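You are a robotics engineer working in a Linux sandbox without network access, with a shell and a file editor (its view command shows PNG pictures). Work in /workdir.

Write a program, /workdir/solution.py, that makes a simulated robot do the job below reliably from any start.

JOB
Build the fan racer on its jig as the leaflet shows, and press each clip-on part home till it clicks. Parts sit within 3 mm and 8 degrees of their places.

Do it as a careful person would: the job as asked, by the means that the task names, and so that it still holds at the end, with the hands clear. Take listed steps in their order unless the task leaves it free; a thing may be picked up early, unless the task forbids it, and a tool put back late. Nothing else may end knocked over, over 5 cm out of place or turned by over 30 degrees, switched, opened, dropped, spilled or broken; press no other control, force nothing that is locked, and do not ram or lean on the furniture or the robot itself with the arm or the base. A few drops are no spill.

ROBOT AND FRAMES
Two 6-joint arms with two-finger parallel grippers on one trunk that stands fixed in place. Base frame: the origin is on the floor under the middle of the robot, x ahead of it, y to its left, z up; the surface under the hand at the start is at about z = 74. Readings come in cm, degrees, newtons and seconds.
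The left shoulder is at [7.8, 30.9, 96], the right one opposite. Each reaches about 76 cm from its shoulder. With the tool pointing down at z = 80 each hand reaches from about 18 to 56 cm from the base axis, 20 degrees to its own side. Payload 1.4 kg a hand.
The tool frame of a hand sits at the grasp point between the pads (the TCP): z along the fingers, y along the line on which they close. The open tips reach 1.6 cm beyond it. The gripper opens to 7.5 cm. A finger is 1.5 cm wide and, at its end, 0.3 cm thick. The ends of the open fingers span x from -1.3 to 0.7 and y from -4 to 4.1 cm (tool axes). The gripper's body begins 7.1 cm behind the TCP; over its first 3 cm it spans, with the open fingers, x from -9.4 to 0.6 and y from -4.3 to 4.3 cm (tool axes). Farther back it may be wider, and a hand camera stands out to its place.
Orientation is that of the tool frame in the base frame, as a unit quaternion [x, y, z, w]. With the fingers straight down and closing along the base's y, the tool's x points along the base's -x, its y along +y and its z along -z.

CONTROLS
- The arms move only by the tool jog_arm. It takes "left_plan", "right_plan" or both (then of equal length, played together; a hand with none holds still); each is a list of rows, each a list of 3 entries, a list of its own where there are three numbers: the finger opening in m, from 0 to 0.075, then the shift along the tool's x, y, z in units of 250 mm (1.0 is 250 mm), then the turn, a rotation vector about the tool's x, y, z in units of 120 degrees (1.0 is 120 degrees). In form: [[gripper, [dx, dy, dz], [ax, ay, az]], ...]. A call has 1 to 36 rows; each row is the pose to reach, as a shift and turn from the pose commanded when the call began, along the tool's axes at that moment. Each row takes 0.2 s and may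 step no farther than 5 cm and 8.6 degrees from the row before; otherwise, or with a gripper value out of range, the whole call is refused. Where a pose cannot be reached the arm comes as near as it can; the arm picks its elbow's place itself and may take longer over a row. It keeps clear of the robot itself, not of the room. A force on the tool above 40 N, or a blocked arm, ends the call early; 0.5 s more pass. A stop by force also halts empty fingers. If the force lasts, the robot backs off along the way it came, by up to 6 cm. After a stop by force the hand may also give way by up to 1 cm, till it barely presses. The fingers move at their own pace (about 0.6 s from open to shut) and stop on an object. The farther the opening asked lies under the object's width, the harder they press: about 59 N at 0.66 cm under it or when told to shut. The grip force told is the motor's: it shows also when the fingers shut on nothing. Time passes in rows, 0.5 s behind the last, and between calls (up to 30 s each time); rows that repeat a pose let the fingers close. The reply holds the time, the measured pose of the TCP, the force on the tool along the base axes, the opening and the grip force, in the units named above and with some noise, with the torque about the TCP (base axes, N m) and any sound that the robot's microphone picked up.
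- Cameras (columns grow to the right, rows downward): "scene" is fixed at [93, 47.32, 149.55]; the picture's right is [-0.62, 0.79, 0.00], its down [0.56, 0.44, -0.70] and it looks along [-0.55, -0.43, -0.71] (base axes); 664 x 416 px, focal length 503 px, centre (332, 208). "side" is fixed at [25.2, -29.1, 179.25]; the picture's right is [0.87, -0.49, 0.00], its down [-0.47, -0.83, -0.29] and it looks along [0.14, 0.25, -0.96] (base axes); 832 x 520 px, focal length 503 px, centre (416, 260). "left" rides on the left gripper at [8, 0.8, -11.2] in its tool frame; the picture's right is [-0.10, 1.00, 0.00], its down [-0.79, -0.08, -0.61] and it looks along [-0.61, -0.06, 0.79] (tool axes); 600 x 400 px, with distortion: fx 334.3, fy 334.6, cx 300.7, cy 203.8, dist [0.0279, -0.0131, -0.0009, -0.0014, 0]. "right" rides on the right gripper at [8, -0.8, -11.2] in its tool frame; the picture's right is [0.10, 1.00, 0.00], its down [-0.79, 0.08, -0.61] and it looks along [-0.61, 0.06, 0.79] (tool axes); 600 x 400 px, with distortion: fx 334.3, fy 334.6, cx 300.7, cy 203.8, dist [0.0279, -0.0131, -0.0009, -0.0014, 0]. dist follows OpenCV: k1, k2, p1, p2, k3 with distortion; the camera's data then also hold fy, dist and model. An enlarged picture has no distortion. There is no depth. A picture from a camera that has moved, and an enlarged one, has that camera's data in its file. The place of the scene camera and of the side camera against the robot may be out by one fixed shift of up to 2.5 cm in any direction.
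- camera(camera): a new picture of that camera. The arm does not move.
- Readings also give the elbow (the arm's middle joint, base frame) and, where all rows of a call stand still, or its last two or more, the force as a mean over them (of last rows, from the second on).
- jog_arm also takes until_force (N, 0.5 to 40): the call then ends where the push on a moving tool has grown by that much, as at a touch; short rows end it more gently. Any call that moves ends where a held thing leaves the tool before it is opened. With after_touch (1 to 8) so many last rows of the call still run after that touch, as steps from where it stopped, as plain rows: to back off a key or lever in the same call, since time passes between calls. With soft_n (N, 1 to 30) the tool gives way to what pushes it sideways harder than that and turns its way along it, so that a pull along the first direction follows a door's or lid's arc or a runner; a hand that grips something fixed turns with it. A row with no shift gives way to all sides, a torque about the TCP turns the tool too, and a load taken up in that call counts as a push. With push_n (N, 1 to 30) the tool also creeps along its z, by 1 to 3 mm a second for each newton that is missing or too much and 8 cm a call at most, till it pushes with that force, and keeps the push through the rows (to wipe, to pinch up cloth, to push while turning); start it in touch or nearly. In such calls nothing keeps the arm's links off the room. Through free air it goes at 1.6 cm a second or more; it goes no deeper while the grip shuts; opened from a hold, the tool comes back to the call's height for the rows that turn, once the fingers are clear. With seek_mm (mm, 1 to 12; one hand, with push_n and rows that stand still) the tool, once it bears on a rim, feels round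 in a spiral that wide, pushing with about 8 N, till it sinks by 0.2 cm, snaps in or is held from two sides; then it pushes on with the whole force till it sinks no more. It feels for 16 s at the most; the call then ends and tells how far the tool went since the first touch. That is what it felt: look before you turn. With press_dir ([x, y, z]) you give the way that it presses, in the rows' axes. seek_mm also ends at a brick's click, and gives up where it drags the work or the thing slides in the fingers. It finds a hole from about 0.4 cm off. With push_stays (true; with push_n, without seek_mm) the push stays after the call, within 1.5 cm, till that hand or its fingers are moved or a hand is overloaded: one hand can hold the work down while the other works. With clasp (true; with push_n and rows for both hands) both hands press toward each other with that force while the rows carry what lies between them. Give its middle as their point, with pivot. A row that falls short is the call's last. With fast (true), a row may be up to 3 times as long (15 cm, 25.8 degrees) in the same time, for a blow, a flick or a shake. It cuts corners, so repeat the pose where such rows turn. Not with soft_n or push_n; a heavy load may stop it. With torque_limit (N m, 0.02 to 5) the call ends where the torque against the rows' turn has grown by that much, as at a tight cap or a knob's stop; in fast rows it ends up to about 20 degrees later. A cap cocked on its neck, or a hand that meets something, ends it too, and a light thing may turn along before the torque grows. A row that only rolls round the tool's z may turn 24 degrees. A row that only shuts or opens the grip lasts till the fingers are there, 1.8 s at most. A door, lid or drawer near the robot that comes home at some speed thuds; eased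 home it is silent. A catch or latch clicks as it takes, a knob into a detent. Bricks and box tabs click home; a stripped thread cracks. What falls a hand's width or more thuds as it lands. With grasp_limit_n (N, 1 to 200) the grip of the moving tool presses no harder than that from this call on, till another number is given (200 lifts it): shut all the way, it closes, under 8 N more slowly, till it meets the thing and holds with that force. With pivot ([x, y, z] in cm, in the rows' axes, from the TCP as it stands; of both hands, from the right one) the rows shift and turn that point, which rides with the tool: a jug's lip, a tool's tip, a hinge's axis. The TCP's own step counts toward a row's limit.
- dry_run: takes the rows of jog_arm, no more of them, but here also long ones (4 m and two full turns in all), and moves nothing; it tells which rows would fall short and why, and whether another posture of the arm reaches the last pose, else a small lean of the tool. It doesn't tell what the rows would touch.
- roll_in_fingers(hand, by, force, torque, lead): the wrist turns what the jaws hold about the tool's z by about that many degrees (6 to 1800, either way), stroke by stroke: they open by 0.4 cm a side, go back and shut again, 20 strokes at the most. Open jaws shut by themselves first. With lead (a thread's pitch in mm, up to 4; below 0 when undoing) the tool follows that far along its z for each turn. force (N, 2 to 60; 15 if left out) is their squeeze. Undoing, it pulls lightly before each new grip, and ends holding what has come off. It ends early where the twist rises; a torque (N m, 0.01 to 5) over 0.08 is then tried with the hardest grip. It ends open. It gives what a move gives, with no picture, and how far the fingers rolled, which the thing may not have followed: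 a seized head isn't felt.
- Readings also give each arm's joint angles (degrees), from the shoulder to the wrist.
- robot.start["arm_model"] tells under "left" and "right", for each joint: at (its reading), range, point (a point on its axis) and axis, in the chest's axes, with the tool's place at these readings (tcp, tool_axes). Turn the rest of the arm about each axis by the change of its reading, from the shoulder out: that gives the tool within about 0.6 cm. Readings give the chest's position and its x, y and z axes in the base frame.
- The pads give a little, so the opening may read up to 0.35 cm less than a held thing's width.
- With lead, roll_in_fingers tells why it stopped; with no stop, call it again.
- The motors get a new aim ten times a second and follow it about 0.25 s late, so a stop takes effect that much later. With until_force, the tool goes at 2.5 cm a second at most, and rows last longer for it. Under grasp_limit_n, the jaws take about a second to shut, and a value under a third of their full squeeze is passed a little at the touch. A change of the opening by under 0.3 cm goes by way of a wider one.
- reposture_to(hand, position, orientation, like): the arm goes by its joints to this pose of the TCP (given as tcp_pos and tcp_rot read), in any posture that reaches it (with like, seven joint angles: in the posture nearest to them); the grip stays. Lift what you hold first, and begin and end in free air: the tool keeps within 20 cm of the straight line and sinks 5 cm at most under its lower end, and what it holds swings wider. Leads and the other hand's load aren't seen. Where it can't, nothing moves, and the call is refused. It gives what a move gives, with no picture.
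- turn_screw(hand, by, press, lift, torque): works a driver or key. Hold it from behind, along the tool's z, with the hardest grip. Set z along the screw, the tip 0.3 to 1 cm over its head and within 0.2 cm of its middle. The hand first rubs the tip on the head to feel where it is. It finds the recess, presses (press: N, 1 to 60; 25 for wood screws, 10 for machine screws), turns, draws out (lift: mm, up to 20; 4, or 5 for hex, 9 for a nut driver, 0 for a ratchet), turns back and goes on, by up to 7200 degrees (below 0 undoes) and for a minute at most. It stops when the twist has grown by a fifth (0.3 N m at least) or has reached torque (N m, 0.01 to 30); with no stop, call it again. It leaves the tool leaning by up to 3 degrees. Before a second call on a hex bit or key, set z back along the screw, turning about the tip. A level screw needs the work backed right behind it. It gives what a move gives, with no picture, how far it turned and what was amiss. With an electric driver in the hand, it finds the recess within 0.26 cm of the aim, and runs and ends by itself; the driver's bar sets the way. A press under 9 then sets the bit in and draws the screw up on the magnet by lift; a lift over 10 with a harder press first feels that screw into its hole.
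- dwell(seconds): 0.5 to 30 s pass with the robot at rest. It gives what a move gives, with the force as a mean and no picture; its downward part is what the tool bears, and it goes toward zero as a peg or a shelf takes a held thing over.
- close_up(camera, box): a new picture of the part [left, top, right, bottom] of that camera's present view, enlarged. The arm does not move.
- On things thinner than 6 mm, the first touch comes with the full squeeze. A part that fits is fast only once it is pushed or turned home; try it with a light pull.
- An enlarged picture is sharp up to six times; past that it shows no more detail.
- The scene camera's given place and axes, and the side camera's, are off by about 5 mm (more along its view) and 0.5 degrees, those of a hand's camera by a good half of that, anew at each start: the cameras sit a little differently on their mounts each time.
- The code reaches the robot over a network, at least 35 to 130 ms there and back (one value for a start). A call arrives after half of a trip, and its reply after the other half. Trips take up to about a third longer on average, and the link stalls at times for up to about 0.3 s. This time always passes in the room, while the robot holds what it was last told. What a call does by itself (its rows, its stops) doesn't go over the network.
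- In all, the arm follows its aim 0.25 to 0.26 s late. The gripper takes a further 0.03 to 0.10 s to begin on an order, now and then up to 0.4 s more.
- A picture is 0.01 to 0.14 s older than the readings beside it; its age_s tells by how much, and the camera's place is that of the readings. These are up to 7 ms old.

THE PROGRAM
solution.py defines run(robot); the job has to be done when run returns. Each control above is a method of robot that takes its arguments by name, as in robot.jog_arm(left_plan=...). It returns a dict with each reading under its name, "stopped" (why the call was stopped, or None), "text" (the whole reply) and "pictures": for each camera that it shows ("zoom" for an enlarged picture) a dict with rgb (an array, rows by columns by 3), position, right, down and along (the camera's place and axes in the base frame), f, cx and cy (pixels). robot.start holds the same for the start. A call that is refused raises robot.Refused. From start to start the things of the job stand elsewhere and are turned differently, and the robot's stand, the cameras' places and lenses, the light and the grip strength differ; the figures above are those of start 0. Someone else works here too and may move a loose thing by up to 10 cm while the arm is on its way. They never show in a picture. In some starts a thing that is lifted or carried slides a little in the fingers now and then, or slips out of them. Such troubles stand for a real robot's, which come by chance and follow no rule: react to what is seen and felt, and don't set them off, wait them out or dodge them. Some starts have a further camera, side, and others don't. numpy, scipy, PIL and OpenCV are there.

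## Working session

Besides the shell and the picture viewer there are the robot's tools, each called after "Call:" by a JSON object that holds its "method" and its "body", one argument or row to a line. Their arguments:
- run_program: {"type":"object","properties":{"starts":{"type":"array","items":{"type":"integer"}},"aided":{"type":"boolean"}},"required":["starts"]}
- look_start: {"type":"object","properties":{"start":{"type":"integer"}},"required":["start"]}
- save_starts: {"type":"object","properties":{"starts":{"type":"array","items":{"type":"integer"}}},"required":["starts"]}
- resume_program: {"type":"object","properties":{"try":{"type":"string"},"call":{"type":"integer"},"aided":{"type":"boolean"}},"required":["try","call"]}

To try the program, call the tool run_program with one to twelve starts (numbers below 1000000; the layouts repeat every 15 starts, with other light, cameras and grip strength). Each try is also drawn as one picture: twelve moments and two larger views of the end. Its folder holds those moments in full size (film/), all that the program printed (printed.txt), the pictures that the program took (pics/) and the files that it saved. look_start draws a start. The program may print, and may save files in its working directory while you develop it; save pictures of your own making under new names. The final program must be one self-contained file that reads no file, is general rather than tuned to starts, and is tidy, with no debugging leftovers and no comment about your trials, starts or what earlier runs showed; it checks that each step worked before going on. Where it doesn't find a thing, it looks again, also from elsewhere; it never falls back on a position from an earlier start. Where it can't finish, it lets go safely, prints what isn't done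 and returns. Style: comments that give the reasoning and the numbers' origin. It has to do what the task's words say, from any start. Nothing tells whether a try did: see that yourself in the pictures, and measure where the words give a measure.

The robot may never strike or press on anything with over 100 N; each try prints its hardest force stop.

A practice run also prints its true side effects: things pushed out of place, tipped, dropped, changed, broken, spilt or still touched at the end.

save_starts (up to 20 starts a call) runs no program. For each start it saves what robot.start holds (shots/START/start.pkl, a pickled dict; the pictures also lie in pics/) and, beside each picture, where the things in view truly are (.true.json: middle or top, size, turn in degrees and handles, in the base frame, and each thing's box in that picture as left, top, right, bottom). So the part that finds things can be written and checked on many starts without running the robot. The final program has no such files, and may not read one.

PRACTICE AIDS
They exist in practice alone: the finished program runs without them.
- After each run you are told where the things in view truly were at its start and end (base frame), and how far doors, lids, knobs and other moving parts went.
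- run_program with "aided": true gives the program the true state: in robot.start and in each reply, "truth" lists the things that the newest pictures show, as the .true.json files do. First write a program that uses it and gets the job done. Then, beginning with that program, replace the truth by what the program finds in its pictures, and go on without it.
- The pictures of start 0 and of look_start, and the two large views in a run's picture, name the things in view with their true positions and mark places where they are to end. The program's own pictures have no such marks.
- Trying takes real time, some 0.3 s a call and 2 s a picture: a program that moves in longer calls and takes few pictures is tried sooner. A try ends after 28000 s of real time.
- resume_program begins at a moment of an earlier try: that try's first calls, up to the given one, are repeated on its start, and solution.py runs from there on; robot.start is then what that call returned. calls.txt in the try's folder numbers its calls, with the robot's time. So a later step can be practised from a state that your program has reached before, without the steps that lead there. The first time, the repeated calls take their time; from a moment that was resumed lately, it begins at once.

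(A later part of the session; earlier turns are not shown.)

```bash
cd /workdir && cat src/g_bench.py
```

```text
# ---------------------------------------------------------------------------------------------
# The bench: what is where, and how the hands look and move about on it.
# ---------------------------------------------------------------------------------------------
class Trouble(Exception):
    """A step didn't work; the part has to be looked for again."""


class Part(Thing):
    """A part of the kit. It is sure once it has been inspected closely, till something touches it."""

    def __init__(self, kind, T):
        super().__init__(SHAPES[kind], T, 0)
        self.kind, self.sure, self.step, self.clipped = kind, False, None, False

    @property
    def centre(self):
        return apply(self.node.T, self.shape.middle)


def spread_of(degrees, cm, axes=np.eye(3)):
    both = np.kron(np.eye(2), axes)
    return both @ np.diag(np.r_[rad(np.ones(3) * degrees), np.ones(3) * cm] ** 2) @ both.T


def tool_axes(heading, tilt, roll=0):
    """The tool pointing down, leant outward by tilt along a heading, and rolled."""
    return turn(EZ, heading) @ turn(EY, 180 - tilt) @ turn(EZ, roll)


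def hand_model(opening):
    """What the hand hides from its own camera."""
    return Shape(fingers_model(opening, HIDDEN, 0.1) + [box((-9.4, 0.7), (-4.8, 4.8), (-11, -6.9), HIDDEN, trust=0)])


def sight_lines():
    """Frames whose z looks down in many directions, each rolled in many ways."""
    directions = [(0, 0)] + list(product(range(0, 360, 30), (15, 30, 42, 54)))
    return np.array([tool_axes(heading, slant, roll) for heading, slant in directions for roll in range(0, 360, 20)])


SIGHT_LINES = sight_lines()
PAST_THE_TIPS = unit([0, -0.15, 1])     # a ray of a hand's camera that passes just beyond the fingertips


class Listener:
    """Stands in for the robot and counts the clips that hold: one snaps as it takes and pops as it lets go."""

    def __init__(self, robot):
        self.robot, self.start, self.refused, self.clicks = robot, robot.start, robot.Refused, 0

    def __getattr__(self, control):
        def call(**arguments):
            reply = getattr(self.robot, control)(**arguments)
            for line in reply["text"].splitlines():
                if line.startswith("heard"):
                    self.clicks += line.count("snap") - line.count("pop")
                    LOG(f" <{line[7:]} {control} t={reply.get('time')}>", end="")  #D
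            return reply
        return call


class Bench:
    """The robot, and what it knows of the things on the table."""

    def __init__(self, robot):
        self.robot = Listener(robot)
        self.arms = [Arm(self.robot, side) for side in SIDES]
        self.rng, self.tints = np.random.default_rng(0), dict.fromkeys(SIDES, np.zeros(3))
        self.parts, self.lost, self.shunned, self.mapped = [], [], [], (None, None)
        self.arm = self.held = self.hold = self.leaflet = None

    def lay_out(self, mat):
        """Besides the table there are the beam that bears the arms, and the walls of the room beside it."""
        self.mat, self.car = mat, mat @ CHASSIS_ON_MAT
        self.chassis = Thing(CHASSIS_SHAPE, self.car)
        self.fixed = [Thing(MAT_SHAPE, mat, lines=MAT_LINES), self.chassis]
        self.room = [([box((0, 14), (-42, 42), (0, 91), ROOM)], np.eye(4)),
                     ([box((-70, 70), (s * 62, s * 90), (-70, 70), ROOM) for s in BOTH], mat)]

    @property
    def things(self):
        return self.fixed + self.parts

    def space(self, *without, unknown=()):
        """The heights of all that isn't held. Unknown are places where a part as tall as the guard might stand."""
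        solids = [(t.shape, t.node.T) for t in self.things if t not in (*without, self.held)] + self.room
        # The leaflet stands somewhere behind the mat; till it has been seen, all of that side is left alone.
        leaflets = [self.leaflet] if self.leaflet is not None else [self.mat @ shift(19, y, -1.2) for y in (-12, 20)]
        solids += [(LEAFLET_SHAPE, T) for T in leaflets]
        if len(unknown):
            (x0, y0, _), (x1, y1, _) = unknown.min(0), unknown.max(0)
            solids.append(([box((x0 - 2, x1 + 2), (y0 - 2, y1 + 2), (TABLE_Z, MAT_Z + 8.5), ROOM)], np.eye(4)))
        key = np.round([T @ np.r_[shape[0].middle, 1] + T[0] for shape, T in solids], 2).tolist()
        if key != self.mapped[0]:
            self.mapped = key, Space(solids)
        return self.mapped[1]

    # ---- moving

    def check(self, reply):
        if reply["stopped"]:
            raise Trouble(f"the arm was stopped: {reply['stopped']}")

    def way_to(self, arm, goal, space):
        """The true angles on a swing to a pose, drawn up and in as far as it takes to pass 2 cm clear of everything."""
        start, end = arm.angles, arm.flex.angles(goal)
        load = apply(arm.eye @ self.hold, self.held.shape.hull) if self.held and arm is self.arm else np.zeros((0, 3))
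        ramp, best = np.linspace(0, 1, 40)[:, None], None
        for up, fold in ((0, 0), (4, 3), (8, 4), (8, 12), (14, 8), (14, 20), (22, 15), (22, 30), (32, 30), (32, 50)):
            raised = [np.clip(a + (0, -up, fold, (up - fold) / 2, 0, 0), np.minimum(LOWEST, a), np.maximum(HIGHEST, a)) for a in (start, end)]
            corners = [start, *raised, end]
            way = np.vstack([a + (b - a) * ramp[::step] for a, b, step in zip(corners, corners[1:], (3, 1, 3))])
            tools = arm.flex.tool(way)
            carried = load @ tools[:, :3, :3].swapaxes(1, 2) + tools[:, None, :3, 3]
            points = np.concatenate([*gripper_points(tools, np.full(len(tools), max(arm.opening, arm.width)), 0), carried], 1)
            steps = np.array([apart(a, b) for a, b in zip(tools, tools[1:])])
            rows = np.r_[0, np.cumsum((steps / (4.2, 7.4)).max(1) + 1e-9)]
            wide, near = space.clearance(points, 6), space.clearance(points, 4)
            wanted = np.minimum(np.minimum(wide[0] + rows, wide[-1] + rows[-1] - rows), 1.0)
            wrists = tools[:, :3, 3] - tools[:, :3, :3] @ WRIST_TO_TCP - shoulder_of(arm.side)
            short = max((wanted - wide).max(), 3 * (min(near[0], near[-1], 0.5) - near).max(), 17 - norm(wrists[:, :2], axis=1).min())
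            if best is None or short < best[0]:
                best = short, way, rows
            if short < 0.2:
                break
        short, way, rows = best
        if short > 1.5: self.log(f"   (way short by {short:.1f})")  #D
        marks = np.r_[np.linspace(0, max(rows[-1] - 0.4, 0), int(rows[-1]) + 2)[1:], rows[-1]]
        return np.array([np.interp(marks, rows, joint) for joint in way.T]).T

    def swing(self, arm, goal, space):
        for _ in range(2):
            self.check(arm.follow(self.way_to(arm, goal, space), rest=1))
            if not arm.astray:
                return
            self.log("   (astray)", arm.joints, inverse(arm.side, arm.aim))  #D
            arm.regain_aim()
        raise Trouble(f"the {arm.side} arm doesn't get where it is sent")

    def park(self, arm, space):
        side = SIDES[arm.side]
        goal = moved(tool_axes(30 * side, 10), (29, 44 * side, 101))
        if norm(arm.tool[:3, 3] - goal[:3, 3]) > 8:
            self.swing(arm, goal, space)

    def travel(self, arm, goal, space=None):
        """Brings one arm to a pose; the other makes way first."""
        space = space or self.space()
        for other in self.arms:
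            if other is not arm:
                self.park(other, space)
        self.arm = arm
        self.swing(arm, goal, space)

    # ---- looking

    def picture(self, camera, view=None, point=None, radius=0):
        """A camera's whole picture, or the part of a view of it that lies within radius of a point."""
        height, width = self.robot.start["pictures"][camera]["rgb"].shape[:2]
        size = np.array([width, height])
        middle, half = size / 2, size / 2
        if view is not None:
            half = half * np.clip(radius * view.f / norm(point - view.eye.T[:3, 3]) / half[1], 1 / 6, 1)
            middle = np.clip(view.pixels(point), half, size - half)
        return self.robot.close_up(camera=camera, box=[int(v) for v in np.r_[middle - half, middle + half]])["pictures"]["zoom"]

    def closer(self, view, point, radius):
        return View(self.picture(self.arm.side, view, point, radius), view.eye, view.tint, view.hand)

    def expect(self, view):
        """Places the hand's camera, and the part that is held, where the arm's readings put them."""
        arm = self.arm
        view.slopes = arm.flex.slopes(arm.joints, arm.slack, arm.eye[:3, 3])
        view.eye = Node(arm.tool @ arm.eye, spread=view.slopes @ arm.flex.spread @ view.slopes.T)
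        if self.held:
            self.held.node = Node(view.eye.T @ self.hold)
        view.tint = mat_tint(view, self.things)

    def hand_view(self):
        """A picture of the hand's camera, with the camera placed by the mat and the chassis in it. Where
        those aren't made out, it isn't locked and stays where the readings put it."""
        arm = self.arm
        picture = self.picture(arm.side)
        arm.note_pose(camera_pose(picture) @ inv(arm.eye_read))
        arm.flex.unsettle(0.04)
        view, spread = View(picture, None, self.tints[arm.side], (hand_model(arm.width), inv(arm.eye))), arm.flex.spread.copy()
        for again in range(3):
            self.expect(view)
            at_point = arm.flex.slopes(arm.joints, arm.slack, 6 * EZ)[3:]
            doubt = np.sqrt(np.trace(at_point @ arm.flex.spread @ at_point.T))
            if doubt > 0.7 or again:
                align_roughly(view, self.things, self.rng)
                view.tint = mat_tint(view, self.things)
            fit = Fit([view], self.things, (1.2, 0.7, 0.4, 0.2) if doubt > 0.3 or again else (0.5, 0.25))
            # A fit that has gone astray finds under a tenth of the edges. One that is a square of the mat off misses the chassis.
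            (lines, line_count, _), (edges, edge_count, _) = fit.support(printed=True), fit.support(self.chassis)
            view.locked = (edges > 0.25 and edge_count > 30) or (lines > 0.2 and line_count > 15 and doubt < 2 and (edges > 0.1 or edge_count < 60))
            if view.locked:
                self.tints[arm.side] = view.tint
                return view
            arm.flex.unsettle(0.3)
        self.log(f"   (unlocked {lines:.2f}/{line_count} {edges:.2f}/{edge_count} doubt {doubt:.1f})", self.shots + 1)  #D
        arm.flex.spread = spread
        self.expect(view)
        return view

    def look(self):
        """A view from where the hand is, which also tells the arm more about itself."""
        view = self.hand_view()
        fit = None  #D
        if view.locked:
            fit = Fit([view], self.things, (0.12,))
            self.arm.flex.learn(view.slopes, view.eye)
        self.watch(fit, [view])  #D
        view.eye = Node(view.eye.T)
        return view

    def measure(self, part, belief):
        """Measures a lying part anew, from a belief (a node), and returns the share of its edges that were found."""
        view = self.hand_view()
        part.node = belief
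        views, weight, part.weight = [view, self.closer(view, part.centre, part.shape.radius + 0.8)], part.weight, 1.0
        fit = Fit(views, self.things, (0.4, 0.2, 0.1, 0.06))
        self.watch(fit, views)  #D
        self.arm.flex.learn(view.slopes, view.eye)
        part.node, part.weight = Node(part.node.T), weight
        return fit.support(part)[0]

    def calibrate(self, arm, space):
        """Looks at the chassis from two postures, and finds the open fingers in the picture, which tells how
        the camera sits on its mount."""
        side, locks = SIDES[arm.side], 0
        for ahead, aside, tilt, roll in ((-8, 8, 12, 0), (-10, 8, 28, 25), (-12, 3, 20, -20), (-9, 12, 10, 40), (-13, 6, 30, 0)):
            self.travel(arm, moved(tool_axes(-10 * side, tilt, roll * side), self.car[:3, 3] + (ahead, aside * side, 13)), space)
            view = self.look()
            locks += view.locked
            if locks < 2 or not view.locked:
                continue
            view.hand = None
            fingers = Thing(fingers_model(arm.width, BLACK), Node(view.eye.T @ inv(arm.eye), 0.25, 0.3))
            fit = Fit([view], self.things + [fingers], (0.6, 0.35, 0.2, 0.1, 0.06), spacing=4)
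            self.log("cal", arm.side, round(fit.support(fingers)[0], 2), arm.flex.values[33:36], arm.flex.values[:6])  #D
            if fit.support(fingers)[0] > 0.3:
                before, arm.eye = arm.eye, inv(fingers.node.T) @ view.eye.T
                arm.flex.values[36:] = gap(arm.flex.mounts()[1] @ before @ inv(arm.eye), np.eye(4))
                return
        if locks < 2:
            raise Trouble(f"the {arm.side} camera doesn't make out the chassis")

    # ---- finding the parts

    def lookouts(self, arm, space, eyes):
        """The tool poses that put a camera's ray past the fingertips along the z of some frames, and their costs."""
        tools = eyes @ pose(aligning(PAST_THE_TIPS, EZ)) @ inv(arm.eye)
        widths = np.full(len(tools), WIDEST)
        costs = stance_costs(arm, space, tools, widths, 0, 0 * EZ)[0]
        costs[space.clearance(gripper_points(tools, widths, 0)[0], 6) < 0] = np.inf
        return tools, costs

    def look_at(self, point, radius, earlier):
        """Views a point from close by and aslant, from a side that the earlier views don't show."""
        space, ways, options = self.space(), -SIGHT_LINES[:, :3, 2], []
        dislike = 8 * np.abs(ways[:, 2] - (0.68 if earlier else 0.8))
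        dislike += 5 * (space.clearance(point + ways[:, None] * (radius + np.arange(0.5, 12, 0.5))[:, None], 3) < 0)
        for view in earlier:
            dislike += 12 * np.maximum(ways @ unit(view.eye.T[:3, 3] - point) - 0.65, 0)
        for arm, distance in product(self.arms, (19, 23, 28, 34)):
            tools, costs = self.lookouts(arm, space, shift(*point) @ SIGHT_LINES @ shift(0, 0, -distance))
            costs += dislike + distance / 4 + norm(arm.flex.angles(tools) - arm.angles, axis=1) / 80 + (arm is not self.arm)
            options.append((costs.min(), arm, tools[costs.argmin()]))
        cost, arm, tool = min(options, key=lambda option: option[0])
        if not np.isfinite(cost):
            raise Trouble("neither camera gets a sight of it")
        arm.opening = WIDEST
        self.travel(arm, tool, space)
        return self.look()

    def tour(self, space, places):
        """A few pairs of an arm and a tool pose from which the cameras see some places about twice each."""
        options, sights, prices = [], [], []
        for arm in self.arms:
            eyes = self.rng.choice(SIGHT_LINES, 4000)
            eyes[:, :3, 3] = self.rng.choice(places, 4000) - eyes[:, :3, 2] * self.rng.uniform(24, 34, (4000, 1))
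            tools, costs = self.lookouts(arm, space, eyes)
            tools, costs = tools[costs < 5], costs[costs < 5]
            view = View(self.robot.start["pictures"][arm.side], Node(arm.eye))
            grid = view.grid(10).swapaxes(0, 1)
            free = cast(arm.eye[:3, 3], view.rays(grid.reshape(-1, 2)), [(hand_model(0), np.eye(4))])[1] < 0
            free = cv2.erode(np.pad(free.reshape(grid.shape[:2]), 1).astype(np.uint8), np.ones((5, 5)))
            pixels = view.pixels((places - tools[:, None, :3, 3]) @ tools[:, :3, :3])
            cells = np.clip(pixels / 10 + 1, 0, np.array(free.shape) - 1).astype(int)
            rays = (tools @ arm.eye)[:, None, :3, 3] - places
            sharp = np.minimum(30 / norm(rays, axis=-1), 1) ** 2 * (unit(rays)[..., 2] > 0.55)
            options += [(arm, tool) for tool in tools]
            sights.append(free[cells[..., 0], cells[..., 1]] * sharp)
            prices.append(costs)
        sights, prices, need, chosen = np.vstack(sights), np.concatenate(prices), np.ones(len(places)), []
        while options and len(chosen) < 18 and np.mean(need > 0.2) > 0.02:
            best = (sights @ need / (1 + prices / 8)).argmax()
            chosen.append(options[best])
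            need, prices[best] = need * (1 - 0.75 * sights[best]), np.inf
        return sorted(chosen, key=lambda option: (option[0].side, -abs(option[1][1, 3])))

    def places(self, point, reach, ground):
        """A grid of the places within reach of a point, a centimetre over the ground. Nothing lies
        beyond the table's near edge, and the arms reach nothing that is far behind the mat."""
        low, high = apply(self.mat, [(-19.5, -58, 0), (28, 58, 0)])
        xs, ys, _ = (np.arange(max(c - reach, a), min(c + reach, b), 0.5) for c, a, b in zip(np.clip(point, low, high), low, high))
        grid = level_grid(xs, ys, 0.0)
        grid[..., 2] = np.maximum(ground.height(grid), TABLE_Z) + 1
        return grid

    def ground(self):
        """What a loose part may lie on."""
        return Space([(t.shape, t.node.T) for t in self.fixed + [part for part in self.parts if part.step is not None]])

    def missing(self):
        kinds = [kind for kind, _ in STEPS]
        for part in self.parts:
            kinds.remove(part.kind)
        return kinds

    def forget(self, part):
        self.log("   LOST", part.kind, apply(inv(self.mat), part.centre))  #D
        self.parts.remove(part)
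        self.lost.append(part.centre)

    def clues(self, views, but=None):
        """The clues in some views for what isn't known. Loose parts that they show to be gone are forgotten."""
        clues = [Clues(view, self.fixed) for view in views]
        for part in [part for part in self.parts if part is not but and part.step is None and is_gone(clues, part)]:
            self.forget(part)
        known = [part for part in self.parts if part is not but] + [Thing(LEAFLET_SHAPE, self.leaflet)] * (self.leaflet is not None)
        for clue, thing in product(clues, known):
            clue.cover(thing)
        return clues

    def survey(self, point, reach):
        """Looks over the table within reach of a point for the parts that are missing."""
        ground, views = self.ground(), []
        places = self.places(point, reach, ground)
        likely = places[::6, ::6].reshape(-1, 3)
        likely = likely[(np.abs(apply(inv(self.mat), likely)[:, :2]) < (21, 46)).all(1) | (reach < 30)]
        space = self.space(unknown=likely)
        for arm, tool in self.tour(space, likely):
            arm.opening = 0.0       # shut fingers hide less
            self.travel(arm, tool, space)
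            views.append(self.look())
        clues = self.clues(views)
        if self.leaflet is None and reach > 30:
            self.leaflet = find_leaflet(clues, self.mat)
            clues = self.clues(views)
        found = identify(clues, places, self.missing(), ground, self.rng, self.shunned) if clues else []
        self.log(f"survey {reach}: {len(views)} views", "" if reach > 30 else [(k, (inv(self.mat) @ T)[:2, 3].round().tolist()) for k, T in found], end=" ")  #D
        self.parts += [Part(kind, T) for kind, T in found]
        self.log("missing", self.missing())  #D

    def inspect(self, part):
        """Finds out just how a part lies, from as many sides as it takes; it is forgotten if it isn't there."""
        views, close, verdict, ground = [], [], None, self.ground()
        centre, radius = part.centre, part.shape.radius
        for count in range(1, 7):
            views.append(self.look_at(centre, radius, views))
            close.append(self.closer(views[-1], centre, radius + 1.5))
            self.watch(None, close[-1:], 1)  #D
            if count < 2:
                continue
            clues = self.clues(views, but=part)
            searches = [Search(part.kind, clues, patch, ground, self.rng)
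                        for patch in patches(clues, self.places(centre, 4 + radius / 2, ground), KINDS[part.kind].paint)]
            search = max(searches, key=lambda s: s.merit, default=None)
            if search is None or search.share < 0.08:
                break
            verdict = Verdict(search, close, [Thing(t.shape, t.node.T, 0) for t in self.things if t is not part])
            found = apply(verdict.T if verdict.support > 0.2 else search.poses[0], part.shape.middle)
            # A close-up that was aimed beside the part shows too little of it.
            centred, centre = norm(found - centre) < 2 or count > 2, found
            if verdict.support > 0.28 and verdict.margin > 0.04 and centred or count > 3 and verdict.support < 0.2:
                break
        self.log(f" inspect {part.kind} {count} views", verdict and f"sup {verdict.support:.2f} margin {verdict.margin:.2f} at {apply(inv(self.mat), centre).round(1)} tilt {deg(np.arccos(min(verdict.T[2, 2], 1))):.0f}", self.shots)  #D
        if verdict is None or verdict.support < 0.2:
            self.shunned += [(part.kind, centre)] * (verdict is not None)
            self.forget(part)
            raise Trouble(f"the {part.kind} isn't where it was thought to be")
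        part.node, part.sure = Node(verdict.T), True
```

```bash
cd /workdir && cat src/h_job.py src/i_run.py
```

```text
# ---------------------------------------------------------------------------------------------
# The hands' work on one part: taking it, carrying it, and setting it down or in.
# ---------------------------------------------------------------------------------------------
GIVE = 0.027        # cm that the readings run ahead of the tool for each newton that it bears


class Hands(Bench):
    def lying(self, part, cm, degrees):
        """The belief that a part lies about where it was seen; if that is flat, it has the height of what is under it."""
        T = part.node.T
        lowest = apply(T, part.shape.hull)[:, 2].min()
        level = min((MAT_Z, TABLE_Z), key=lambda z: abs(z - lowest))
        side = np.abs(T[2, :3]).argmax()
        if abs(T[2, side]) < 0.9985 or abs(lowest - level) > 0.25:
            return Node(T, spread=spread_of(degrees, cm))
        T = pose(aligning(T[:3, side] * np.sign(T[2, side]), EZ) @ T[:3, :3], T[:3, 3])
        T[2, 3] += level - apply(T, part.shape.hull)[:, 2].min()
        return Node(T, spread=spread_of((0.4, 0.4, degrees), (cm, cm, 0.025)))

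    def take(self, part, route):
        """Grips a part as the route has it, measuring it twice on the way there and once more in the fingers."""
        cost, arm, self.grasp = route.start
        tool, width, kind = route.grasps.tool[self.grasp], route.grasps.width[self.grasp], route.kind
        _, alike, room = (a.item() for a in route.takes(arm, part.node.T[None], tool[None], width))
        planned, tool = part.node.T, kind.alike[alike] @ tool
        self.log(f" take {arm.side} cost {cost:.1f} w {width:.2f} room {room} weak {route.grasps.weakness[self.grasp]:.1f} tilt {deg(np.arccos(-(planned @ tool)[2, 2])):.0f}", end="")  #D
        stance = lambda back: kind.rolled_as(part.node.T, planned) @ tool @ shift(0, 0, -back)
        arm.opening = min(width + 2 * (route.TAKING_SPARE + max(room - 0.2, 0)), WIDEST)
        self.travel(arm, stance(6.5))
        part.sure = False
        for back, cm, degrees in ((2.5, 0.25, 4), (0, 0.12, 2)):
            support = self.measure(part, self.lying(part, cm, degrees))
            cm, degrees = kind.off(part.node.T, planned)
            self.log(f" [{support:.2f} {cm:.2f} {degrees:.0f}]", end="")  #D
            if support < 0.17 or cm > 0.7 or degrees > 12:
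                raise Trouble(f"the {part.kind} doesn't lie as it did")
            self.check(arm.move(stance(back), 2.5 if back else 1.0))
        off = arm.settle(stance(0), -stance(0)[:3, 2], 0.12)
        self.check(arm.grip(width - 0.8))       # this far under its width gives the full squeeze
        self.log(f" off {off:.2f} width {arm.width}", end="")  #D
        if abs(arm.width - width + 0.12) > 0.4:
            raise Trouble(f"the fingers didn't shut on the {part.kind} as they should")
        arm.flex.unsettle(0.1)
        support = self.measure(part, Node(part.node.T, spread=spread_of(2.5, (0.12, 0.12, 0.05))))
        # From here on the part's frame is that of the look-alike which was gripped.
        part.node = Node(kind.rolled_as(part.node.T, planned) @ kind.alike[alike])
        self.held, self.width = part, arm.width
        self.hold = self.first_hold = inv(arm.tool @ arm.eye) @ part.node.T
        self.log(f" sup {support:.2f} in hand", self.show(gap(route.grasps.tool[self.grasp], inv(arm.eye @ self.hold))), self.shots)  #D

    def stance(self, goal):
        """The tool's pose that puts the held part at a goal."""
        return goal @ inv(self.arm.eye @ self.hold)

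    def felt(self, goal):
        """Where the arm's readings put the held part, in the frame of a goal."""
        return (inv(goal) @ self.arm.tool @ self.arm.eye @ self.hold)[:3, 3]

    def look_held(self):
        """Finds the hand's place and the part's in the hand. Returns whether the part has slid in the fingers.

        One camera tells distance poorly, so along its line of sight the part is believed to be as it was gripped,
        when the ground told its height. If it slides, it does so downward, and turns about the line between the pads."""
        arm, part, view = self.arm, self.held, self.hand_view()
        views, start, fits = [view, self.closer(view, part.centre, part.shape.radius + 1.0)], view.eye.T, []
        sight, down, across = unit(self.first_hold[:3, 3]), start[2, :3], arm.eye[1, :3]
        steady = spread_of(1.0, (0.07, 0.07, 0.03), aligning(EZ, sight))
        sliding = spread_of(2.0, 0.12) + spread_of(0, (0, 0, 0.5), aligning(EZ, down)) + spread_of((0, 0, 12), 0, aligning(EZ, across))
        part.weight = 1.0
        for spread, reaches in ((steady, (0.3, 0.15, 0.08, 0.06)), (sliding, (1.0, 0.6, 0.3, 0.15, 0.08, 0.06))):
            view.eye.T, part.node = start, Node(start @ self.hold, 100, 100)
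            fit = Fit(views, self.things, reaches, Tie(view.eye, part.node, self.first_hold, spread))
            hold = KINDS[part.kind].rolled_as(inv(view.eye.T) @ part.node.T, self.first_hold)
            fits.append((fit.support(part)[0], hold, view.eye.T, view.eye.spread, fit))
            cm, degrees = apart(hold, self.first_hold)
            if fits[0][0] > 0.4 and cm < 0.13 and degrees < 2.5:
                break
        slid = (cm > 0.2 or degrees > 3) and fits[-1][0] > fits[0][0] + 0.03
        support, self.hold, view.eye.T, view.eye.spread, fit = fits[-1 if slid else 0]
        part.node, part.weight = Node(view.eye.T @ self.hold), 0
        self.watch(fit, views)  #D
        arm.flex.learn(view.slopes, view.eye)
        self.log(f" h{support:.2f}", end="")  #D
        if slid:
            self.log(f" SLID {fits[0][0]:.2f}", self.show(gap(inv(arm.eye @ self.hold), inv(arm.eye @ self.first_hold))), self.shots)  #D
            self.first_hold = self.hold
        if support < 0.12:
            raise Trouble(f"the {part.kind} isn't in the fingers as it was")
        return slid

    def let_go(self, room):
        """Opens the fingers as far as there is room, and draws them back."""
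        arm, part = self.arm, self.held
        part.node, part.sure, self.held = Node(arm.tool @ arm.eye @ self.hold), False, None
        arm.grip(arm.width + 0.12 + 2 * (Route.PUTTING_SPARE + max(room - 0.2, 0)))
        self.check(arm.move(arm.tool @ shift(0, 0, -5)))

    def set_down(self, goal, room):
        part = self.held
        self.check(self.arm.move(self.stance(moved(goal, -0.1 * EZ)), 1.0))
        self.let_go(room)
        part.node = Node(goal)
        support = self.measure(part, self.lying(part, 0.2, 4))
        cm, degrees = KINDS[part.kind].off(part.node.T, goal)
        self.log(f" set down at {apply(inv(self.mat), goal[:3, 3]).round()} tilt {deg(np.arccos(min(goal[2, 2], 1))):.0f} sup {support:.2f}", self.show(gap(part.node.T, goal)), self.shots)  #D
        part.sure = support > 0.33 and cm < 0.4 and degrees < 6 and goal[2, 2] > 0.999

    def line_up(self, goal):
        """Brings the held part to a pose (a function, since what it is to meet is measured anew at each look),
        till it is seen within a millimetre of it."""
        arm = self.arm
        self.check(arm.move(self.stance(goal() @ shift(0, 0, 0.3))))
        self.look_held()
        for _ in range(4):
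            self.check(arm.move(self.stance(goal())))
            arm.settle(self.stance(goal()), goal()[:3, 2], 0.06, (arm.eye @ self.hold)[:3, 3])
            self.look_held()
            self.log(" (%.2f,%.2f)" % tuple(self.felt(goal())[:2]), end="")  #D
            if norm(self.felt(goal())[:2]) < 0.09:
                return

    def press(self, goal, clicks):
        """Bears on the held part ever harder, till it clicks or is home; or till it shows that it stands on
        something, or slides away. The chassis lies loose in its jig, so a level push leans downward too."""
        arm, kind = self.arm, KINDS[self.held.kind]
        way, home, force = -goal[:3, 2] - 0.3 * (1 - goal[2, 2]) * EZ, False, 0
        for harder in (3, 6, 10, 15, 20, None):
            height = self.felt(goal)[2] + GIVE * force
            self.log(f" F{force}:%.2f,%.2f,{height:.2f}" % tuple(self.felt(goal)[:2]), end="")  #D
            home = self.robot.clicks > clicks if kind.clips else height < 0.2 + kind.drop
            stuck = force >= 6 and height > (kind.lead - 0.3 if kind.clips else 0)
            if home or stuck or height < -0.4 or harder is None or arm.reply["stopped"]:
                break
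            force = harder
            arm.push(force * way, apply(goal, (0, 0, 0.4)))
        if force or arm.reply["stopped"]:
            arm.push(0 * way, goal[:3, 3])
            arm.flex.unsettle(0.1)
        return self.robot.clicks > clicks if kind.clips else home

    def insert(self, goal):
        """Feels the held part into its seat. A peg finds its hole from about 1.5 mm off; after each miss the
        next try aims at the place that is then the likeliest."""
        arm, lead, clicks = self.arm, KINDS[self.held.kind].lead, self.robot.clicks
        spots = np.mgrid[-10:11, -10:11].reshape(2, -1).T * 0.05
        catch = lambda aim, blur: 1 / (1 + np.exp((norm(spots - aim, axis=-1) - 0.15) / blur))
        odds, aim = (1 + (norm(spots, axis=1) / 0.28) ** 2) ** -3.0, np.zeros(2)
        for _ in range(7):
            self.log(f"  in {aim}", end="")  #D
            self.line_up(lambda: goal() @ shift(*aim, lead + 0.25))
            arm.move(self.stance(goal() @ shift(*aim, -0.1)), 0.5)
            tried = self.felt(goal())[:2]
            home = self.press(goal(), clicks)
            self.log(" HOME" if home else " miss", self.shots)  #D
            if home:
                return True
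            odds *= (1 - 0.7 * catch(aim, 0.03)) * (1 - 0.6 * catch(tried, 0.03))
            aim = spots[(catch(spots[:, None], 0.05) @ odds).argmax()]
            self.check(arm.move(self.stance(goal() @ shift(*self.felt(goal())[:2], lead + 0.6)), 0.7))
        return False

    def recover(self):
        """Gets the hand clear after a step has gone wrong. A part that has left the fingers lies about under them."""
        arm, part = self.arm, self.held
        if part and arm.width < self.width - min(0.3, self.width / 2):
            self.held, part.sure = None, False
            part.node = Node(arm.tool @ arm.eye @ self.hold)
            part.node = Node(moved(part.node.T, (MAT_Z + 1 - part.centre[2]) * EZ))
        if self.held:
            arm.move(moved(arm.tool, 2 * EZ))
        else:
            if arm.width > arm.opening + 0.2:       # the fingers press on something
                arm.grip(arm.width + 0.6)
            arm.move(arm.tool @ shift(0, 0, -4 if arm.tool[2, 3] < MAT_Z + 10 else 0))

# ---------------------------------------------------------------------------------------------
# The job
# ---------------------------------------------------------------------------------------------
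class Job(Hands):
    def begin(self):
        """A fixed camera tells roughly where the mat is; all else is seen from the hands."""
        pictures = self.robot.start["pictures"]
        fixed = [camera for camera in ("scene", "side") if camera in pictures]
        self.lay_out(max((find_mat(pictures[camera]) for camera in fixed), key=lambda pair: pair[0])[1])
        space = self.space(unknown=apply(self.mat, [(-20, -48, 0), (22, 48, 0)]))
        for arm in self.arms[::-1]:
            self.calibrate(arm, space)
        self.survey(self.mat[:3, 3], 100)
        self.lost.clear()

    def placed(self, step):
        return next((part for part in self.parts if part.step == step), None)

    def seat(self, step):
        """The propeller goes on the shaft, wherever the motor has come to lie in its tray; all else has its place on the chassis."""
        kind, seat = STEPS[step]
        if kind != "propeller":
            return self.car @ seat
        motor = next(part for part in self.parts if part.kind == "motor")
        return motor.node.T @ inv(STEPS[motor.step][1]) @ seat

    def loose(self, kind):
        """The loose parts of a kind. One that was lost is looked for near its last place, and then all over the table."""
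        while self.lost:
            point = self.lost.pop()
            if self.missing():
                self.survey(point, 13)
        if not any(part.kind == kind and part.step is None for part in self.parts):
            self.parts = [part for part in self.parts if part.sure or part.step is not None]     # one may have been taken for another
            self.survey(self.mat[:3, 3], 100)
        found = [part for part in self.parts if part.kind == kind and part.step is None]
        if not found:
            self.shunned.clear()
            raise Trouble(f"no {kind} is to be found")
        return found

    def route(self, part, seat, *without, keep_from=()):
        return Route(self.arms, self.space(part, *without), self.mat, part, seat, keep_from)

    def in_the_way(self, part, seat, cost):
        """A loose part that had better be put aside before this one is taken, if there is one."""
        ends = np.array([part.centre, seat[:3, 3]])
        distance = lambda other: norm(ends - other.centre, axis=1).min() - other.shape.radius
        near = sorted((other for other in self.parts if other is not part and other.step is None and distance(other) < 9), key=distance)
        if cost < 16 or not near or not self.route(part, seat, *near).start[0] < cost - 8:
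            return None
        return min(near[:4], key=lambda other: min(self.route(part, seat, other).start[0], 1000) + distance(other) / 10)

    def carry(self, route, step=None):
        """Brings the held part to the seat of a step, or else to a place on the mat; tells whether it is home."""
        arm, part = self.arm, self.held
        for _ in range(5):
            plan = route.goal(arm, self.stance(np.eye(4)), self.grasp, step is not None)
            goal, at_seat, room = plan or (self.taken_from, False, 0.2)
            self.travel(arm, self.stance(goal @ shift(0, 0, 4) if at_seat else moved(goal, 3 * EZ)))
            if self.look_held():
                continue
            if not at_seat:
                self.set_down(goal, room)
                return False
            spin = inv(route.seat) @ goal
            if self.insert(lambda: self.seat(step) @ spin):
                self.let_go(room)
                part.node, part.clipped = Node(self.seat(step) @ spin), route.kind.clips
                return True
            self.check(arm.move(self.stance(goal @ shift(0, 0, 4))))
            step = None
        raise Trouble(f"the {part.kind} keeps sliding in the fingers")

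    def fetch(self, part, route, step=None):
        self.take(part, route)
        self.taken_from, self.last_route = part.node.T, route
        self.check(self.arm.move(moved(self.arm.tool, 4 * EZ)))
        return self.carry(route, step)

    def accept(self, part, step):
        """Takes a part as done if it is seen to be within the job's 3 mm and 8 degrees. One that has clicked
        sits exactly at its seat, and serves as a landmark from then on."""
        kind, seat = KINDS[part.kind], self.seat(step)
        seat = min(seat @ kind.spins, key=lambda T: apart(T, part.node.T)[1])
        cm, degrees = kind.off(part.node.T, seat)
        self.log(f" accept {cm:.2f} {degrees:.1f}", self.show(gap(inv(seat) @ part.node.T, np.eye(4))), self.shots)  #D
        if cm < 0.3 and degrees < 8 and part.clipped == kind.clips:
            part.step = step
            if kind.clips:
                part.node, part.weight = Node(seat), 0.5
        return part.step is not None

    def gauge_motor(self):
        """Measures the clamped motor from three sides; the looks with the propeller in hand then refine that."""
        motor, views = next(part for part in self.parts if part.kind == "motor"), []
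        for _ in range(3):
            view = self.look_at(motor.centre, motor.shape.radius, views)
            views.append(self.closer(view, motor.centre, 4))
        eyes = [Node(view.eye.T, 0.05, 0.1) for view in views]
        for view, eye in zip(views, eyes):
            view.eye = eye
        seat = self.seat(motor.step)
        motor.node, motor.weight = Node(seat, spread=spread_of((0.5, 1.5, 3), (0.15, 0.12, 0.05), seat[:3, :3])), 1.0
        fit = Fit(views, self.things, (0.4, 0.2, 0.1, 0.06))
        self.watch(fit, views)  #D
        self.log(f" motor {fit.support(motor)[0]:.2f}", self.show(gap(inv(seat) @ motor.node.T, np.eye(4))), self.shots)  #D
        motor.node = Node(motor.node.T, spread=spread_of(0.5, 0.04))

    def attempt(self, step):
        """One go at a step: it may get the part to its seat, or only nearer to that."""
        kind = STEPS[step][0]
        candidates, seat = self.loose(kind), self.seat(step)
        part = candidates[0]
        if len(candidates) > 1:
            part = min(candidates, key=lambda p: min(self.route(p, seat).start[0], 1000) * (norm(p.centre - seat[:3, 3]) > 2.5))
        if not part.sure:
            self.inspect(part)
            if self.lost or norm(part.node.T[:3, 3] - seat[:3, 3]) < 0.5 and self.accept(part, step):
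                return
        part.clipped = False
        route = self.route(part, seat)
        blocker = self.in_the_way(part, seat, route.start[0])
        if blocker:
            self.log(" aside", blocker.kind)  #D
            if not blocker.sure:
                self.inspect(blocker)
            its_seat = self.car @ next(T for other, T in STEPS if other == blocker.kind)
            part, route, step = blocker, self.route(blocker, its_seat, keep_from=[part.centre, seat[:3, 3]]), None
        if not np.isfinite(route.start[0]):
            part.sure = False
            raise Trouble(f"the {part.kind} can't be gripped where it lies")
        if self.fetch(part, route, step):
            support = self.measure(part, Node(part.node.T, 0.15, 2))
            self.log(f" end {support:.2f}", end="")  #D
            if support > 0.2:
                self.accept(part, step)

    def do(self, step):
        """Goes at a step till it is done; tells whether it is."""
        self.log(f"STEP {step} {STEPS[step][0]} t={self.arm.reply['time']:.0f} cpu={time.process_time():.0f}")  #D
        if STEPS[step][0] == "propeller":
            self.gauge_motor()
        for _ in range(10):
            try:
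                if self.held:
                    self.carry(self.last_route)
                self.attempt(step)
            except (Trouble, self.robot.refused) as trouble:
                self.log(" TROUBLE", trouble, self.shots)  #D
                self.recover()
            if self.placed(step):
                return True
        return False

    def leave(self):
        if self.held:
            self.carry(self.last_route)
        for arm in self.arms:
            self.park(arm, self.space())


def run(robot):
    job = Job(robot)
    try:
        job.begin()
        for step in range(len(STEPS)):
            if not job.do(step):
                break
        job.leave()
    except (Trouble, robot.Refused) as trouble:
        print("Gave up:", trouble)
    left = [kind for step, (kind, _) in enumerate(STEPS) if not job.placed(step)]
    print("Not fitted: " + ", ".join(left) if left else "The fan racer is built.")
```

```bash
cd /workdir && cat src/e_plan.py
```

```text
# ---------------------------------------------------------------------------------------------
# Planning: where there is room for the gripper, and how a part gets from where it lies to its seat.
# ---------------------------------------------------------------------------------------------
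def finger_points():
    """Points on the fingers' edges and outer faces at an opening of 0, and whether each lies on an outer face."""
    points = []
    for depth in (0, 0.25, 0.5, 0.8, 1.1, 1.4, 1.8, 2.2, 2.7, 3.2, 3.8, 4.4, 5.1, 5.8, 6.6):
        back, inner, outer = (np.interp(depth, TIP - FINGER[:, 0], FINGER[:, k]) for k in (1, 2, 3))
        points += [(x, inner, TIP - depth, 0) for x in np.linspace(back, 0.6, 2 if depth else 4)]
        points += [(x, outer, TIP - depth, 1) for x in np.linspace(back, 0.6, 3 if depth else 4)]
    points = np.vstack([np.array(points) * (1, s, 1, 1) for s in BOTH])
    return points[:, :3], points[:, 3]


def bulk_points():
    """Points on the gripper's body, the wrist behind it, and the camera with its rod."""
    body = [(x, y, z) for x, y, z in product(np.linspace(-9.4, 0.7, 7), np.linspace(-4.8, 4.8, 7), (-6.9, -9, -11))
            if z > -7 or x in (-9.4, 0.7) or abs(y) > 4.7]
    wrist = [(4.5 * np.cos(a) - WRIST_TO_TCP[0], 4.5 * np.sin(a), z) for a in np.arange(10) * np.pi / 5 for z in (-14, -17, -21)]
    camera = [(8.3 + x, y, z - 11.5) for x, z in ((1.5, 0), (0, 1.5), (-1.5, 0), (0, -1.5)) for y in (-1.8, 0, 1.8)]
    return np.array(body + wrist + camera + [(x, 0, -11) for x in (2, 3.5, 5)])


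FINGER_POINTS, OUTER = finger_points()
BULK_POINTS = bulk_points()


class Space:
    """A map of the heights of some things, kept once for each of some margins around them."""
    CELL, XS, YS = 0.1, np.arange(5, 90, 0.1), np.arange(-66, 66, 0.1)
    MARGINS = np.array([0, 0.1, 0.2, 0.3, 0.5, 0.9, 2.0])

    def __init__(self, solids):
        layers = np.zeros((len(self.MARGINS), len(self.XS), len(self.YS)), np.float32)
        for shape, T in solids:
            np.maximum(layers[0], skyline(shape, T, self.XS, self.YS), out=layers[0])
        for k, more in enumerate(np.diff(self.MARGINS)):
            size = 2 * round(more / self.CELL) + 1
            layers[k + 1] = cv2.dilate(layers[k], cv2.getStructuringElement(cv2.MORPH_ELLIPSE, (size, size))) + np.float32(0.6 * more)
        self.top, self.layers = layers[0], layers.reshape(len(layers), -1)

    def cells(self, points):
        rows, columns = (np.clip((points[..., k] - line[0]) / self.CELL + 0.5, 0, len(line) - 1).astype(np.int32)
                         for k, line in enumerate((self.XS, self.YS)))
        return rows * len(self.YS) + columns

    def height(self, points, layer=0):
        return self.layers[layer][self.cells(points)]

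    def clearance(self, points, layer):
        """How high the lowest of each set of points is over that layer."""
        return (points[..., 2] - self.height(points, layer)).min(-1)

    def level(self, points, layers):
        """How many of these layers each set of points is above."""
        cells, left, count = self.cells(points), np.arange(len(points)), np.zeros(len(points), int)
        for layer in layers:
            left = left[(points[left, :, 2] > self.layers[layer][cells[left]]).all(-1)]
            count[left] += 1
        return count


def gripper_points(tools, widths, spare):
    """The points of the fingers, from where they hold to spare outside that, and of the bulk, at some tool poses."""
    tools = tools.astype(np.float32)
    fingers = np.tile(FINGER_POINTS.astype(np.float32), (len(tools), 1, 1))
    fingers[..., 1] += np.sign(FINGER_POINTS[:, 1]) * (np.reshape(widths, (-1, 1)) / 2 + spare * OUTER)
    return [p @ tools[:, :3, :3].swapaxes(1, 2) + tools[:, None, :3, 3] for p in (fingers, BULK_POINTS.astype(np.float32))]


def stance_costs(arm, space, tools, widths, spare, away):
    """What speaks against each of some tool poses (inf where it can't be taken), and the margin that
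    the fingers have there. The tool must also be able to stand off by away (in the world's axes)."""
    costs, room = np.full(len(tools), np.inf), np.zeros(len(tools))
    chosen = np.flatnonzero(tools[:, 2, 2] < 0)
    off = tools[chosen].copy()
    off[:, :3, 3] += np.broadcast_to(away, (len(tools), 3))[chosen]
    joints, joints_off = arm.flex.angles(tools[chosen]), arm.flex.angles(off)
    joints, joints_off = (j - arm.flex.values[:6] for j in (joints, joints_off))
    left = np.minimum(leeway(joints), leeway(joints_off) + 2)
    wrist = tools[chosen, :3, 3] - tools[chosen, :3, :3] @ WRIST_TO_TCP - shoulder_of(arm.side)
    fine = (left > 2) & (norm(wrist[:, :2], axis=1) > 18) & (wrist[:, 1] * SIDES[arm.side] > -48)     # clear of itself and the other arm
    chosen, left = chosen[fine], left[fine]
    # A leaning tool gives its camera a grazing view, and the pose may yet have to be corrected by some degrees.
    costs[chosen] = 1.5 * np.exp(-(left - 2) / 5) + 3 * (1 + tools[chosen, 2, 2]) + 4 * np.maximum(-tools[chosen, 2, 0] - 0.5, 0)
    for some in np.array_split(chosen, len(chosen) // 2000 + 1):
        fingers, bulk = gripper_points(tools[some], widths[some], spare)
        level = space.level(fingers, range(5))
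        costs[some] += np.array([np.inf, 7, 3.5, 1.5, 0.5, 0])[level] + np.array([np.inf, 4, 1, 0])[space.level(bulk, (4, 5, 6))]
        room[some] = space.MARGINS[level - 1]
    return costs, room


def pinch_grasps(pieces, frame, low, high, slack=0.035):
    """All grasps on the two faces of a part that lie at the heights low and high in some frame: for each
    the tool's pose in the part's frame, the middle of the pads' touch, the width, its weakness and its family."""
    cell, corners = 0.1, apply(frame, pieces.hull)
    us, vs = (np.arange(c.min() - 2.45, c.max() + 2.5, cell) for c in corners.T[:2])
    top, bottom = skyline(pieces, frame, us, vs), -skyline(pieces, np.diag([1, 1, -1, 1]) @ frame, us, vs)
    faces = ((np.abs(top - high) < slack) & (np.abs(bottom - low) < slack)).astype(np.float32)
    blocked = ((top > high + 0.07) | (bottom < low - 0.07)).astype(np.float32)
    grid = np.stack(np.meshgrid(us, vs, indexing="ij"), -1)
    offsets = np.stack(np.mgrid[-70:71, -70:71], -1) * cell
    total = lambda image, mask: cv2.filter2D(image, -1, mask.astype(np.float32), borderType=cv2.BORDER_CONSTANT)
    found = []
    for angle, flip in product(rad(np.arange(0, 360, 6)), BOTH):
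        z = np.array([np.cos(angle), np.sin(angle), 0])
        R = np.array([np.cross(flip * EZ, z), flip * EZ, z]).T
        x, depth = offsets @ R[:2, 0], -offsets @ z[:2]
        outline = lambda grown: (depth > -grown) & (x < 0.6 + grown) & (x > -0.58 - 0.9 * depth - 1.3 * grown)
        pad = (outline(-0.15) & (x > -0.9) & (depth < 2.6))[42:-42, 42:-42]
        count = total(faces, pad)
        good = (count > 3.5) & (total(blocked, outline(0.15)) + total(faces, outline(0) & (depth > 3.2)) < 0.5)
        for step in range(2, 9):
            rows, columns = (step * k for k in np.nonzero(good[::step, ::step]))
            if len(rows) <= 70:
                break
        count = count[rows, columns]
        u, v, squares = (total(faces * np.float32(g), pad)[rows, columns] / count for g in (grid[..., 0], grid[..., 1], (grid ** 2).sum(-1)))
        # A wide patch of touch keeps the part from turning between the pads, and a large one forgives a miss.
        weakness = 0.6 / np.sqrt(np.maximum(squares - u * u - v * v, 0.004)) + 0.4 / (cell * np.sqrt(count))
        for tip, middle, weak in zip(grid[rows, columns], zip(u, v), weakness):
            tool = pose(R, np.r_[tip, (low + high) / 2] - TIP * z)
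            if ((corners - tool[:3, 3]) @ z).min() > -6:        # nothing reaches the gripper's body
                found.append((inv(frame) @ tool, apply(inv(frame), (*middle, (low + high) / 2)), high - low, weak, angle + 7 * flip + 20 * high))
    return found


def propeller_grasps():
    """The propeller has no two faces to pinch. It is held at three points of its rim: one finger on a blade's
    tip, the other across the two other blades, for which the fingers lean till their slanting edges lie nearly flat."""
    found = []
    for way, tilt in product(BOTH, (36, 40, 44)):
        frame = turn(EZ, 8 - 2 * way)       # its x runs from the one finger to the other
        z = np.array([0, way * np.sin(rad(tilt)), -np.cos(rad(tilt))])
        x = np.array([0, way * np.cos(rad(tilt)), np.sin(rad(tilt))])
        rise = 4.2 * np.tan(rad(48 - tilt))
        heel = min(-0.1, (0.5 if way > 0 else -0.1) - rise)
        corner = np.array([-0.6, 1.98 * way, heel])
        tool = pose(np.array([x, np.cross(z, x), z]).T, corner + 0.58 * x - TIP * z)
        found.append((frame @ tool, np.array([0, 0, 0.5]), 5.5, 2.0, 100 * way + tilt))
    return found


class Grasps:
    """The grasps of one kind of part, as arrays."""

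    def __init__(self, kind):
        found = [grasp for pinch in KINDS[kind].pinches for grasp in pinch_grasps(SHAPES[kind], *pinch)] or propeller_grasps()
        self.tool, self.touch, self.width, self.weakness, family = (np.array(column) for column in zip(*found))
        self.family = np.unique(family, return_inverse=True)[1]

    def best(self, costs, count):
        """The cheapest few grasps of each family, i.e. of each way to come at a pair of faces."""
        order = np.lexsort((costs, self.family))
        rank = np.arange(len(order)) - np.searchsorted(self.family[order], self.family[order])
        return order[(rank < count) & np.isfinite(costs[order])]


grasps_of = lru_cache(Grasps)


def resting(shape, down):
    """The direction in a shape that ends up pointing down when it is let go with this one down."""
    planes = ConvexHull(shape.hull).equations
    weights = shape.skin[2].sum(0)
    depths = -planes @ np.r_[weights @ shape.skin[0] / weights.sum(), 1]
    for _ in range(12):     # it tips onto the facet that is under its middle, again and again
        down = planes[(planes[:, :3] @ down / depths).argmax(), :3]
    return down


def stances(arm, space, poses, alike, tools, widths, spare, away=None):
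    """For each pose of a part and each grasp: the cost, the number of the part's best look-alike, and the
    fingers' margin. The tool stands off by away, or else by 4 cm along its own axis."""
    world = (poses[:, None, None] @ alike[:, None] @ tools).reshape(-1, 4, 4)
    size = len(poses), len(alike), len(tools)
    costs, room = (a.reshape(size) for a in stance_costs(arm, space, world, np.broadcast_to(widths, size).ravel(), spare,
                                                         -4 * world[:, :3, 2] if away is None else away))
    best = costs.argmin(1)[:, None]
    return np.take_along_axis(costs, best, 1)[:, 0], best[:, 0], np.take_along_axis(room, best, 1)[:, 0]


class Route:
    """The ways of one part to its seat. Where no grasp suits both the place where it lies and the seat,
    it is set down on the mat in between, turned or righted, and taken anew by either hand.
    With some points to keep from, it is only to be put aside."""
    DETOUR, TAKING_SPARE, PUTTING_SPARE = 4.0, 0.3, 0.15

    def __init__(self, arms, space, mat, part, seat, keep_from=()):
        self.arms, self.space, self.mat, self.part, self.seat, self.keep_from = arms, space, mat, part, seat, keep_from
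        self.kind, self.grasps = KINDS[part.kind], grasps_of(part.kind)
        g = self.grasps
        self.taking = {arm: self.takes(arm, part.node.T[None], g.tool, g.width)[0][0] + g.weakness for arm in arms}
        self.seating = {arm: self.seats(arm, g.tool, g.width, g.touch)[0][0] + g.weakness for arm in arms}
        self.few = np.unique(np.concatenate([g.best(c, 1) for c in (g.weakness, *self.taking.values(), *self.seating.values())]))

    def takes(self, arm, poses, tools, widths):
        return stances(arm, self.space, poses, self.kind.alike, tools, widths, self.TAKING_SPARE)

    def puts(self, arm, poses, tools, widths):
        return stances(arm, self.space, poses, self.kind.alike, tools, widths, self.PUTTING_SPARE, 3 * EZ)

    def seats(self, arm, tools, widths, touches):
        """A part that is held off its middle tends to tip as it is pressed, and one that is held high is aimed badly."""
        costs, spin, room = stances(arm, self.space, moved(self.seat, self.kind.drop * EZ)[None], self.kind.spins, tools, widths,
                                    self.PUTTING_SPARE, 3 * self.seat[:3, 2])
        return costs + norm(touches[:, :2], axis=1) * (0.6 if self.kind.clips else 0.2) + 0.15 * np.abs(touches[:, 2]), spin, room

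    def spots(self, count):
        """Some well spread places on the mat with room around them, as near as may be to both arms."""
        space, size = self.space, norm(self.part.shape.hull[:, :2], axis=1).max()
        free = cv2.distanceTransform((np.abs(space.top - MAT_Z) < 0.1).astype(np.uint8), cv2.DIST_L2, 5).ravel() * space.CELL
        places = apply(self.mat, [(x, y, 0) for x in np.arange(-13, 14) for y in np.arange(-34, 35)])
        room = free[space.cells(places)] - size
        merit = np.where(room > 0.8, np.minimum(room, 3.5) - 0.1 * np.abs(places[:, 0] - 40) - 0.05 * np.abs(places[:, 1]), -np.inf)
        for point in self.keep_from:
            merit[norm(places - point, axis=1) < 13] = -np.inf
        found = []
        while len(found) < count and np.isfinite(merit.max()):
            found.append(places[merit.argmax()])
            merit[norm(places - found[-1], axis=1) < 7] = -np.inf
        return found

    def postures(self):
        """The ways for the part to lie in between, each with the ways to be let go so that it falls that way.
        One regrasp turns it by a quarter at most, so from its back it goes by way of a side."""
        shape, down = self.part.shape, -self.part.node.T[2, :3]
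        if down[2] < -0.7:
            return [(np.eye(4), [np.eye(4)])]
        downs = [-EZ]
        for start in [down] + [s * axis for axis in (EX, EY) for s in BOTH if down[2] > 0.5]:
            if all(np.max(self.kind.alike[:, :3, :3] @ resting(shape, start) @ other) < 0.9 for other in downs):
                downs.append(resting(shape, start))
        found = []
        for side in downs:
            lying = pose(aligning(side, -EZ))
            leans = [turn(axis, 13 * s) @ lying for axis in (EX, EY) for s in BOTH
                     if resting(shape, -(turn(axis, 16 * s) @ lying)[2, :3]) @ side > 0.98]
            found.append((lying, [lying] + leans * bool(side @ down < 0.7)))
        return found

    @cached_property
    def rests(self):
        """Poses to let the part go in, the cost of going on from each, and that of going by one with each of the few grasps."""
        hull, g, postures = self.part.shape.hull, self.grasps, self.postures()
        stand = lambda T: shift(0, 0, -apply(T, hull)[:, 2].min()) @ T
        lying, let_go, falls_to, risks = [], [], [], []
        for spot, (posture, leans) in product(self.spots(6 if len(postures) < 3 else 3), postures):
            for yaw in turns(EZ, 12)[:max(12 // ((posture @ self.kind.alike @ inv(posture))[:, 2, 2] > 0.99).sum(), 1)]:
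                let_go += [shift(*spot) @ yaw @ stand(lean) for lean in leans]
                falls_to += [len(lying)] * len(leans)
                risks += [self.DETOUR] + [self.DETOUR + 2] * (len(leans) - 1)
                lying.append(shift(*spot) @ yaw @ stand(posture))
        lying, let_go = np.reshape(lying, (-1, 4, 4)), np.reshape(let_go, (-1, 4, 4))
        few = g.tool[self.few], g.width[self.few]
        taking = {arm: self.takes(arm, lying, *few)[0] + g.weakness[self.few] for arm in self.arms}
        putting = {arm: self.puts(arm, let_go, *few)[0] for arm in self.arms}
        via = dict.fromkeys(self.arms, np.inf)
        for _ in range(len(postures) + 1):
            values = np.min([(taking[arm] + np.minimum(self.seating[arm][self.few], via[arm])).min(1) for arm in self.arms], 0)
            values = np.minimum(values, 60)[falls_to] + risks       # a dead end is still a place to put it
            via = {arm: (putting[arm] + values[:, None]).min(0, initial=np.inf) for arm in self.arms}
        return let_go, values, via

    @cached_property
    def start(self):
        """The best way to take the part up: the cost of the whole way, the arm and the grasp's number."""
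        totals = {arm: self.taking[arm] + (np.inf if len(self.keep_from) else self.seating[arm]) for arm in self.arms}
        least = sum(min(c.min() for c in costs.values()) for costs in (self.taking, self.seating))
        if np.isfinite([c.min() for c in self.taking.values()]).any() and not min(c.min() for c in totals.values()) < least + self.DETOUR + 2:
            for arm, total in totals.items():
                total[self.few] = np.minimum(total[self.few], self.taking[arm][self.few] + self.rests[2][arm])
        arm = min(totals, key=lambda a: totals[a].min())
        return totals[arm].min(), arm, totals[arm].argmin()

    def goal(self, arm, tool, number, to_seat=True):
        """Where to bring the part when a grasp has the tool at this pose in it: its pose there, whether that
        is the seat, and the fingers' margin. None if there is no place for it."""
        g = self.grasps
        cost, spin, room = (a.item() for a in self.seats(arm, tool[None], g.width[number], g.touch[[number]]))
        cost = cost + g.weakness[number] if to_seat and not len(self.keep_from) else np.inf
        if not cost < min(c.min() for c in self.seating.values()) + self.DETOUR + 3:
            let_go, values, _ = self.rests
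            costs, alike, rooms = (a[:, 0] for a in self.puts(arm, let_go, tool[None], g.width[number]))
            if (costs + values).min(initial=np.inf) + 1 < cost:
                best = (costs + values).argmin()
                return let_go[best] @ self.kind.alike[alike[best]], False, rooms[best]
        return (self.seat @ self.kind.spins[spin], True, room) if np.isfinite(cost) else None
```

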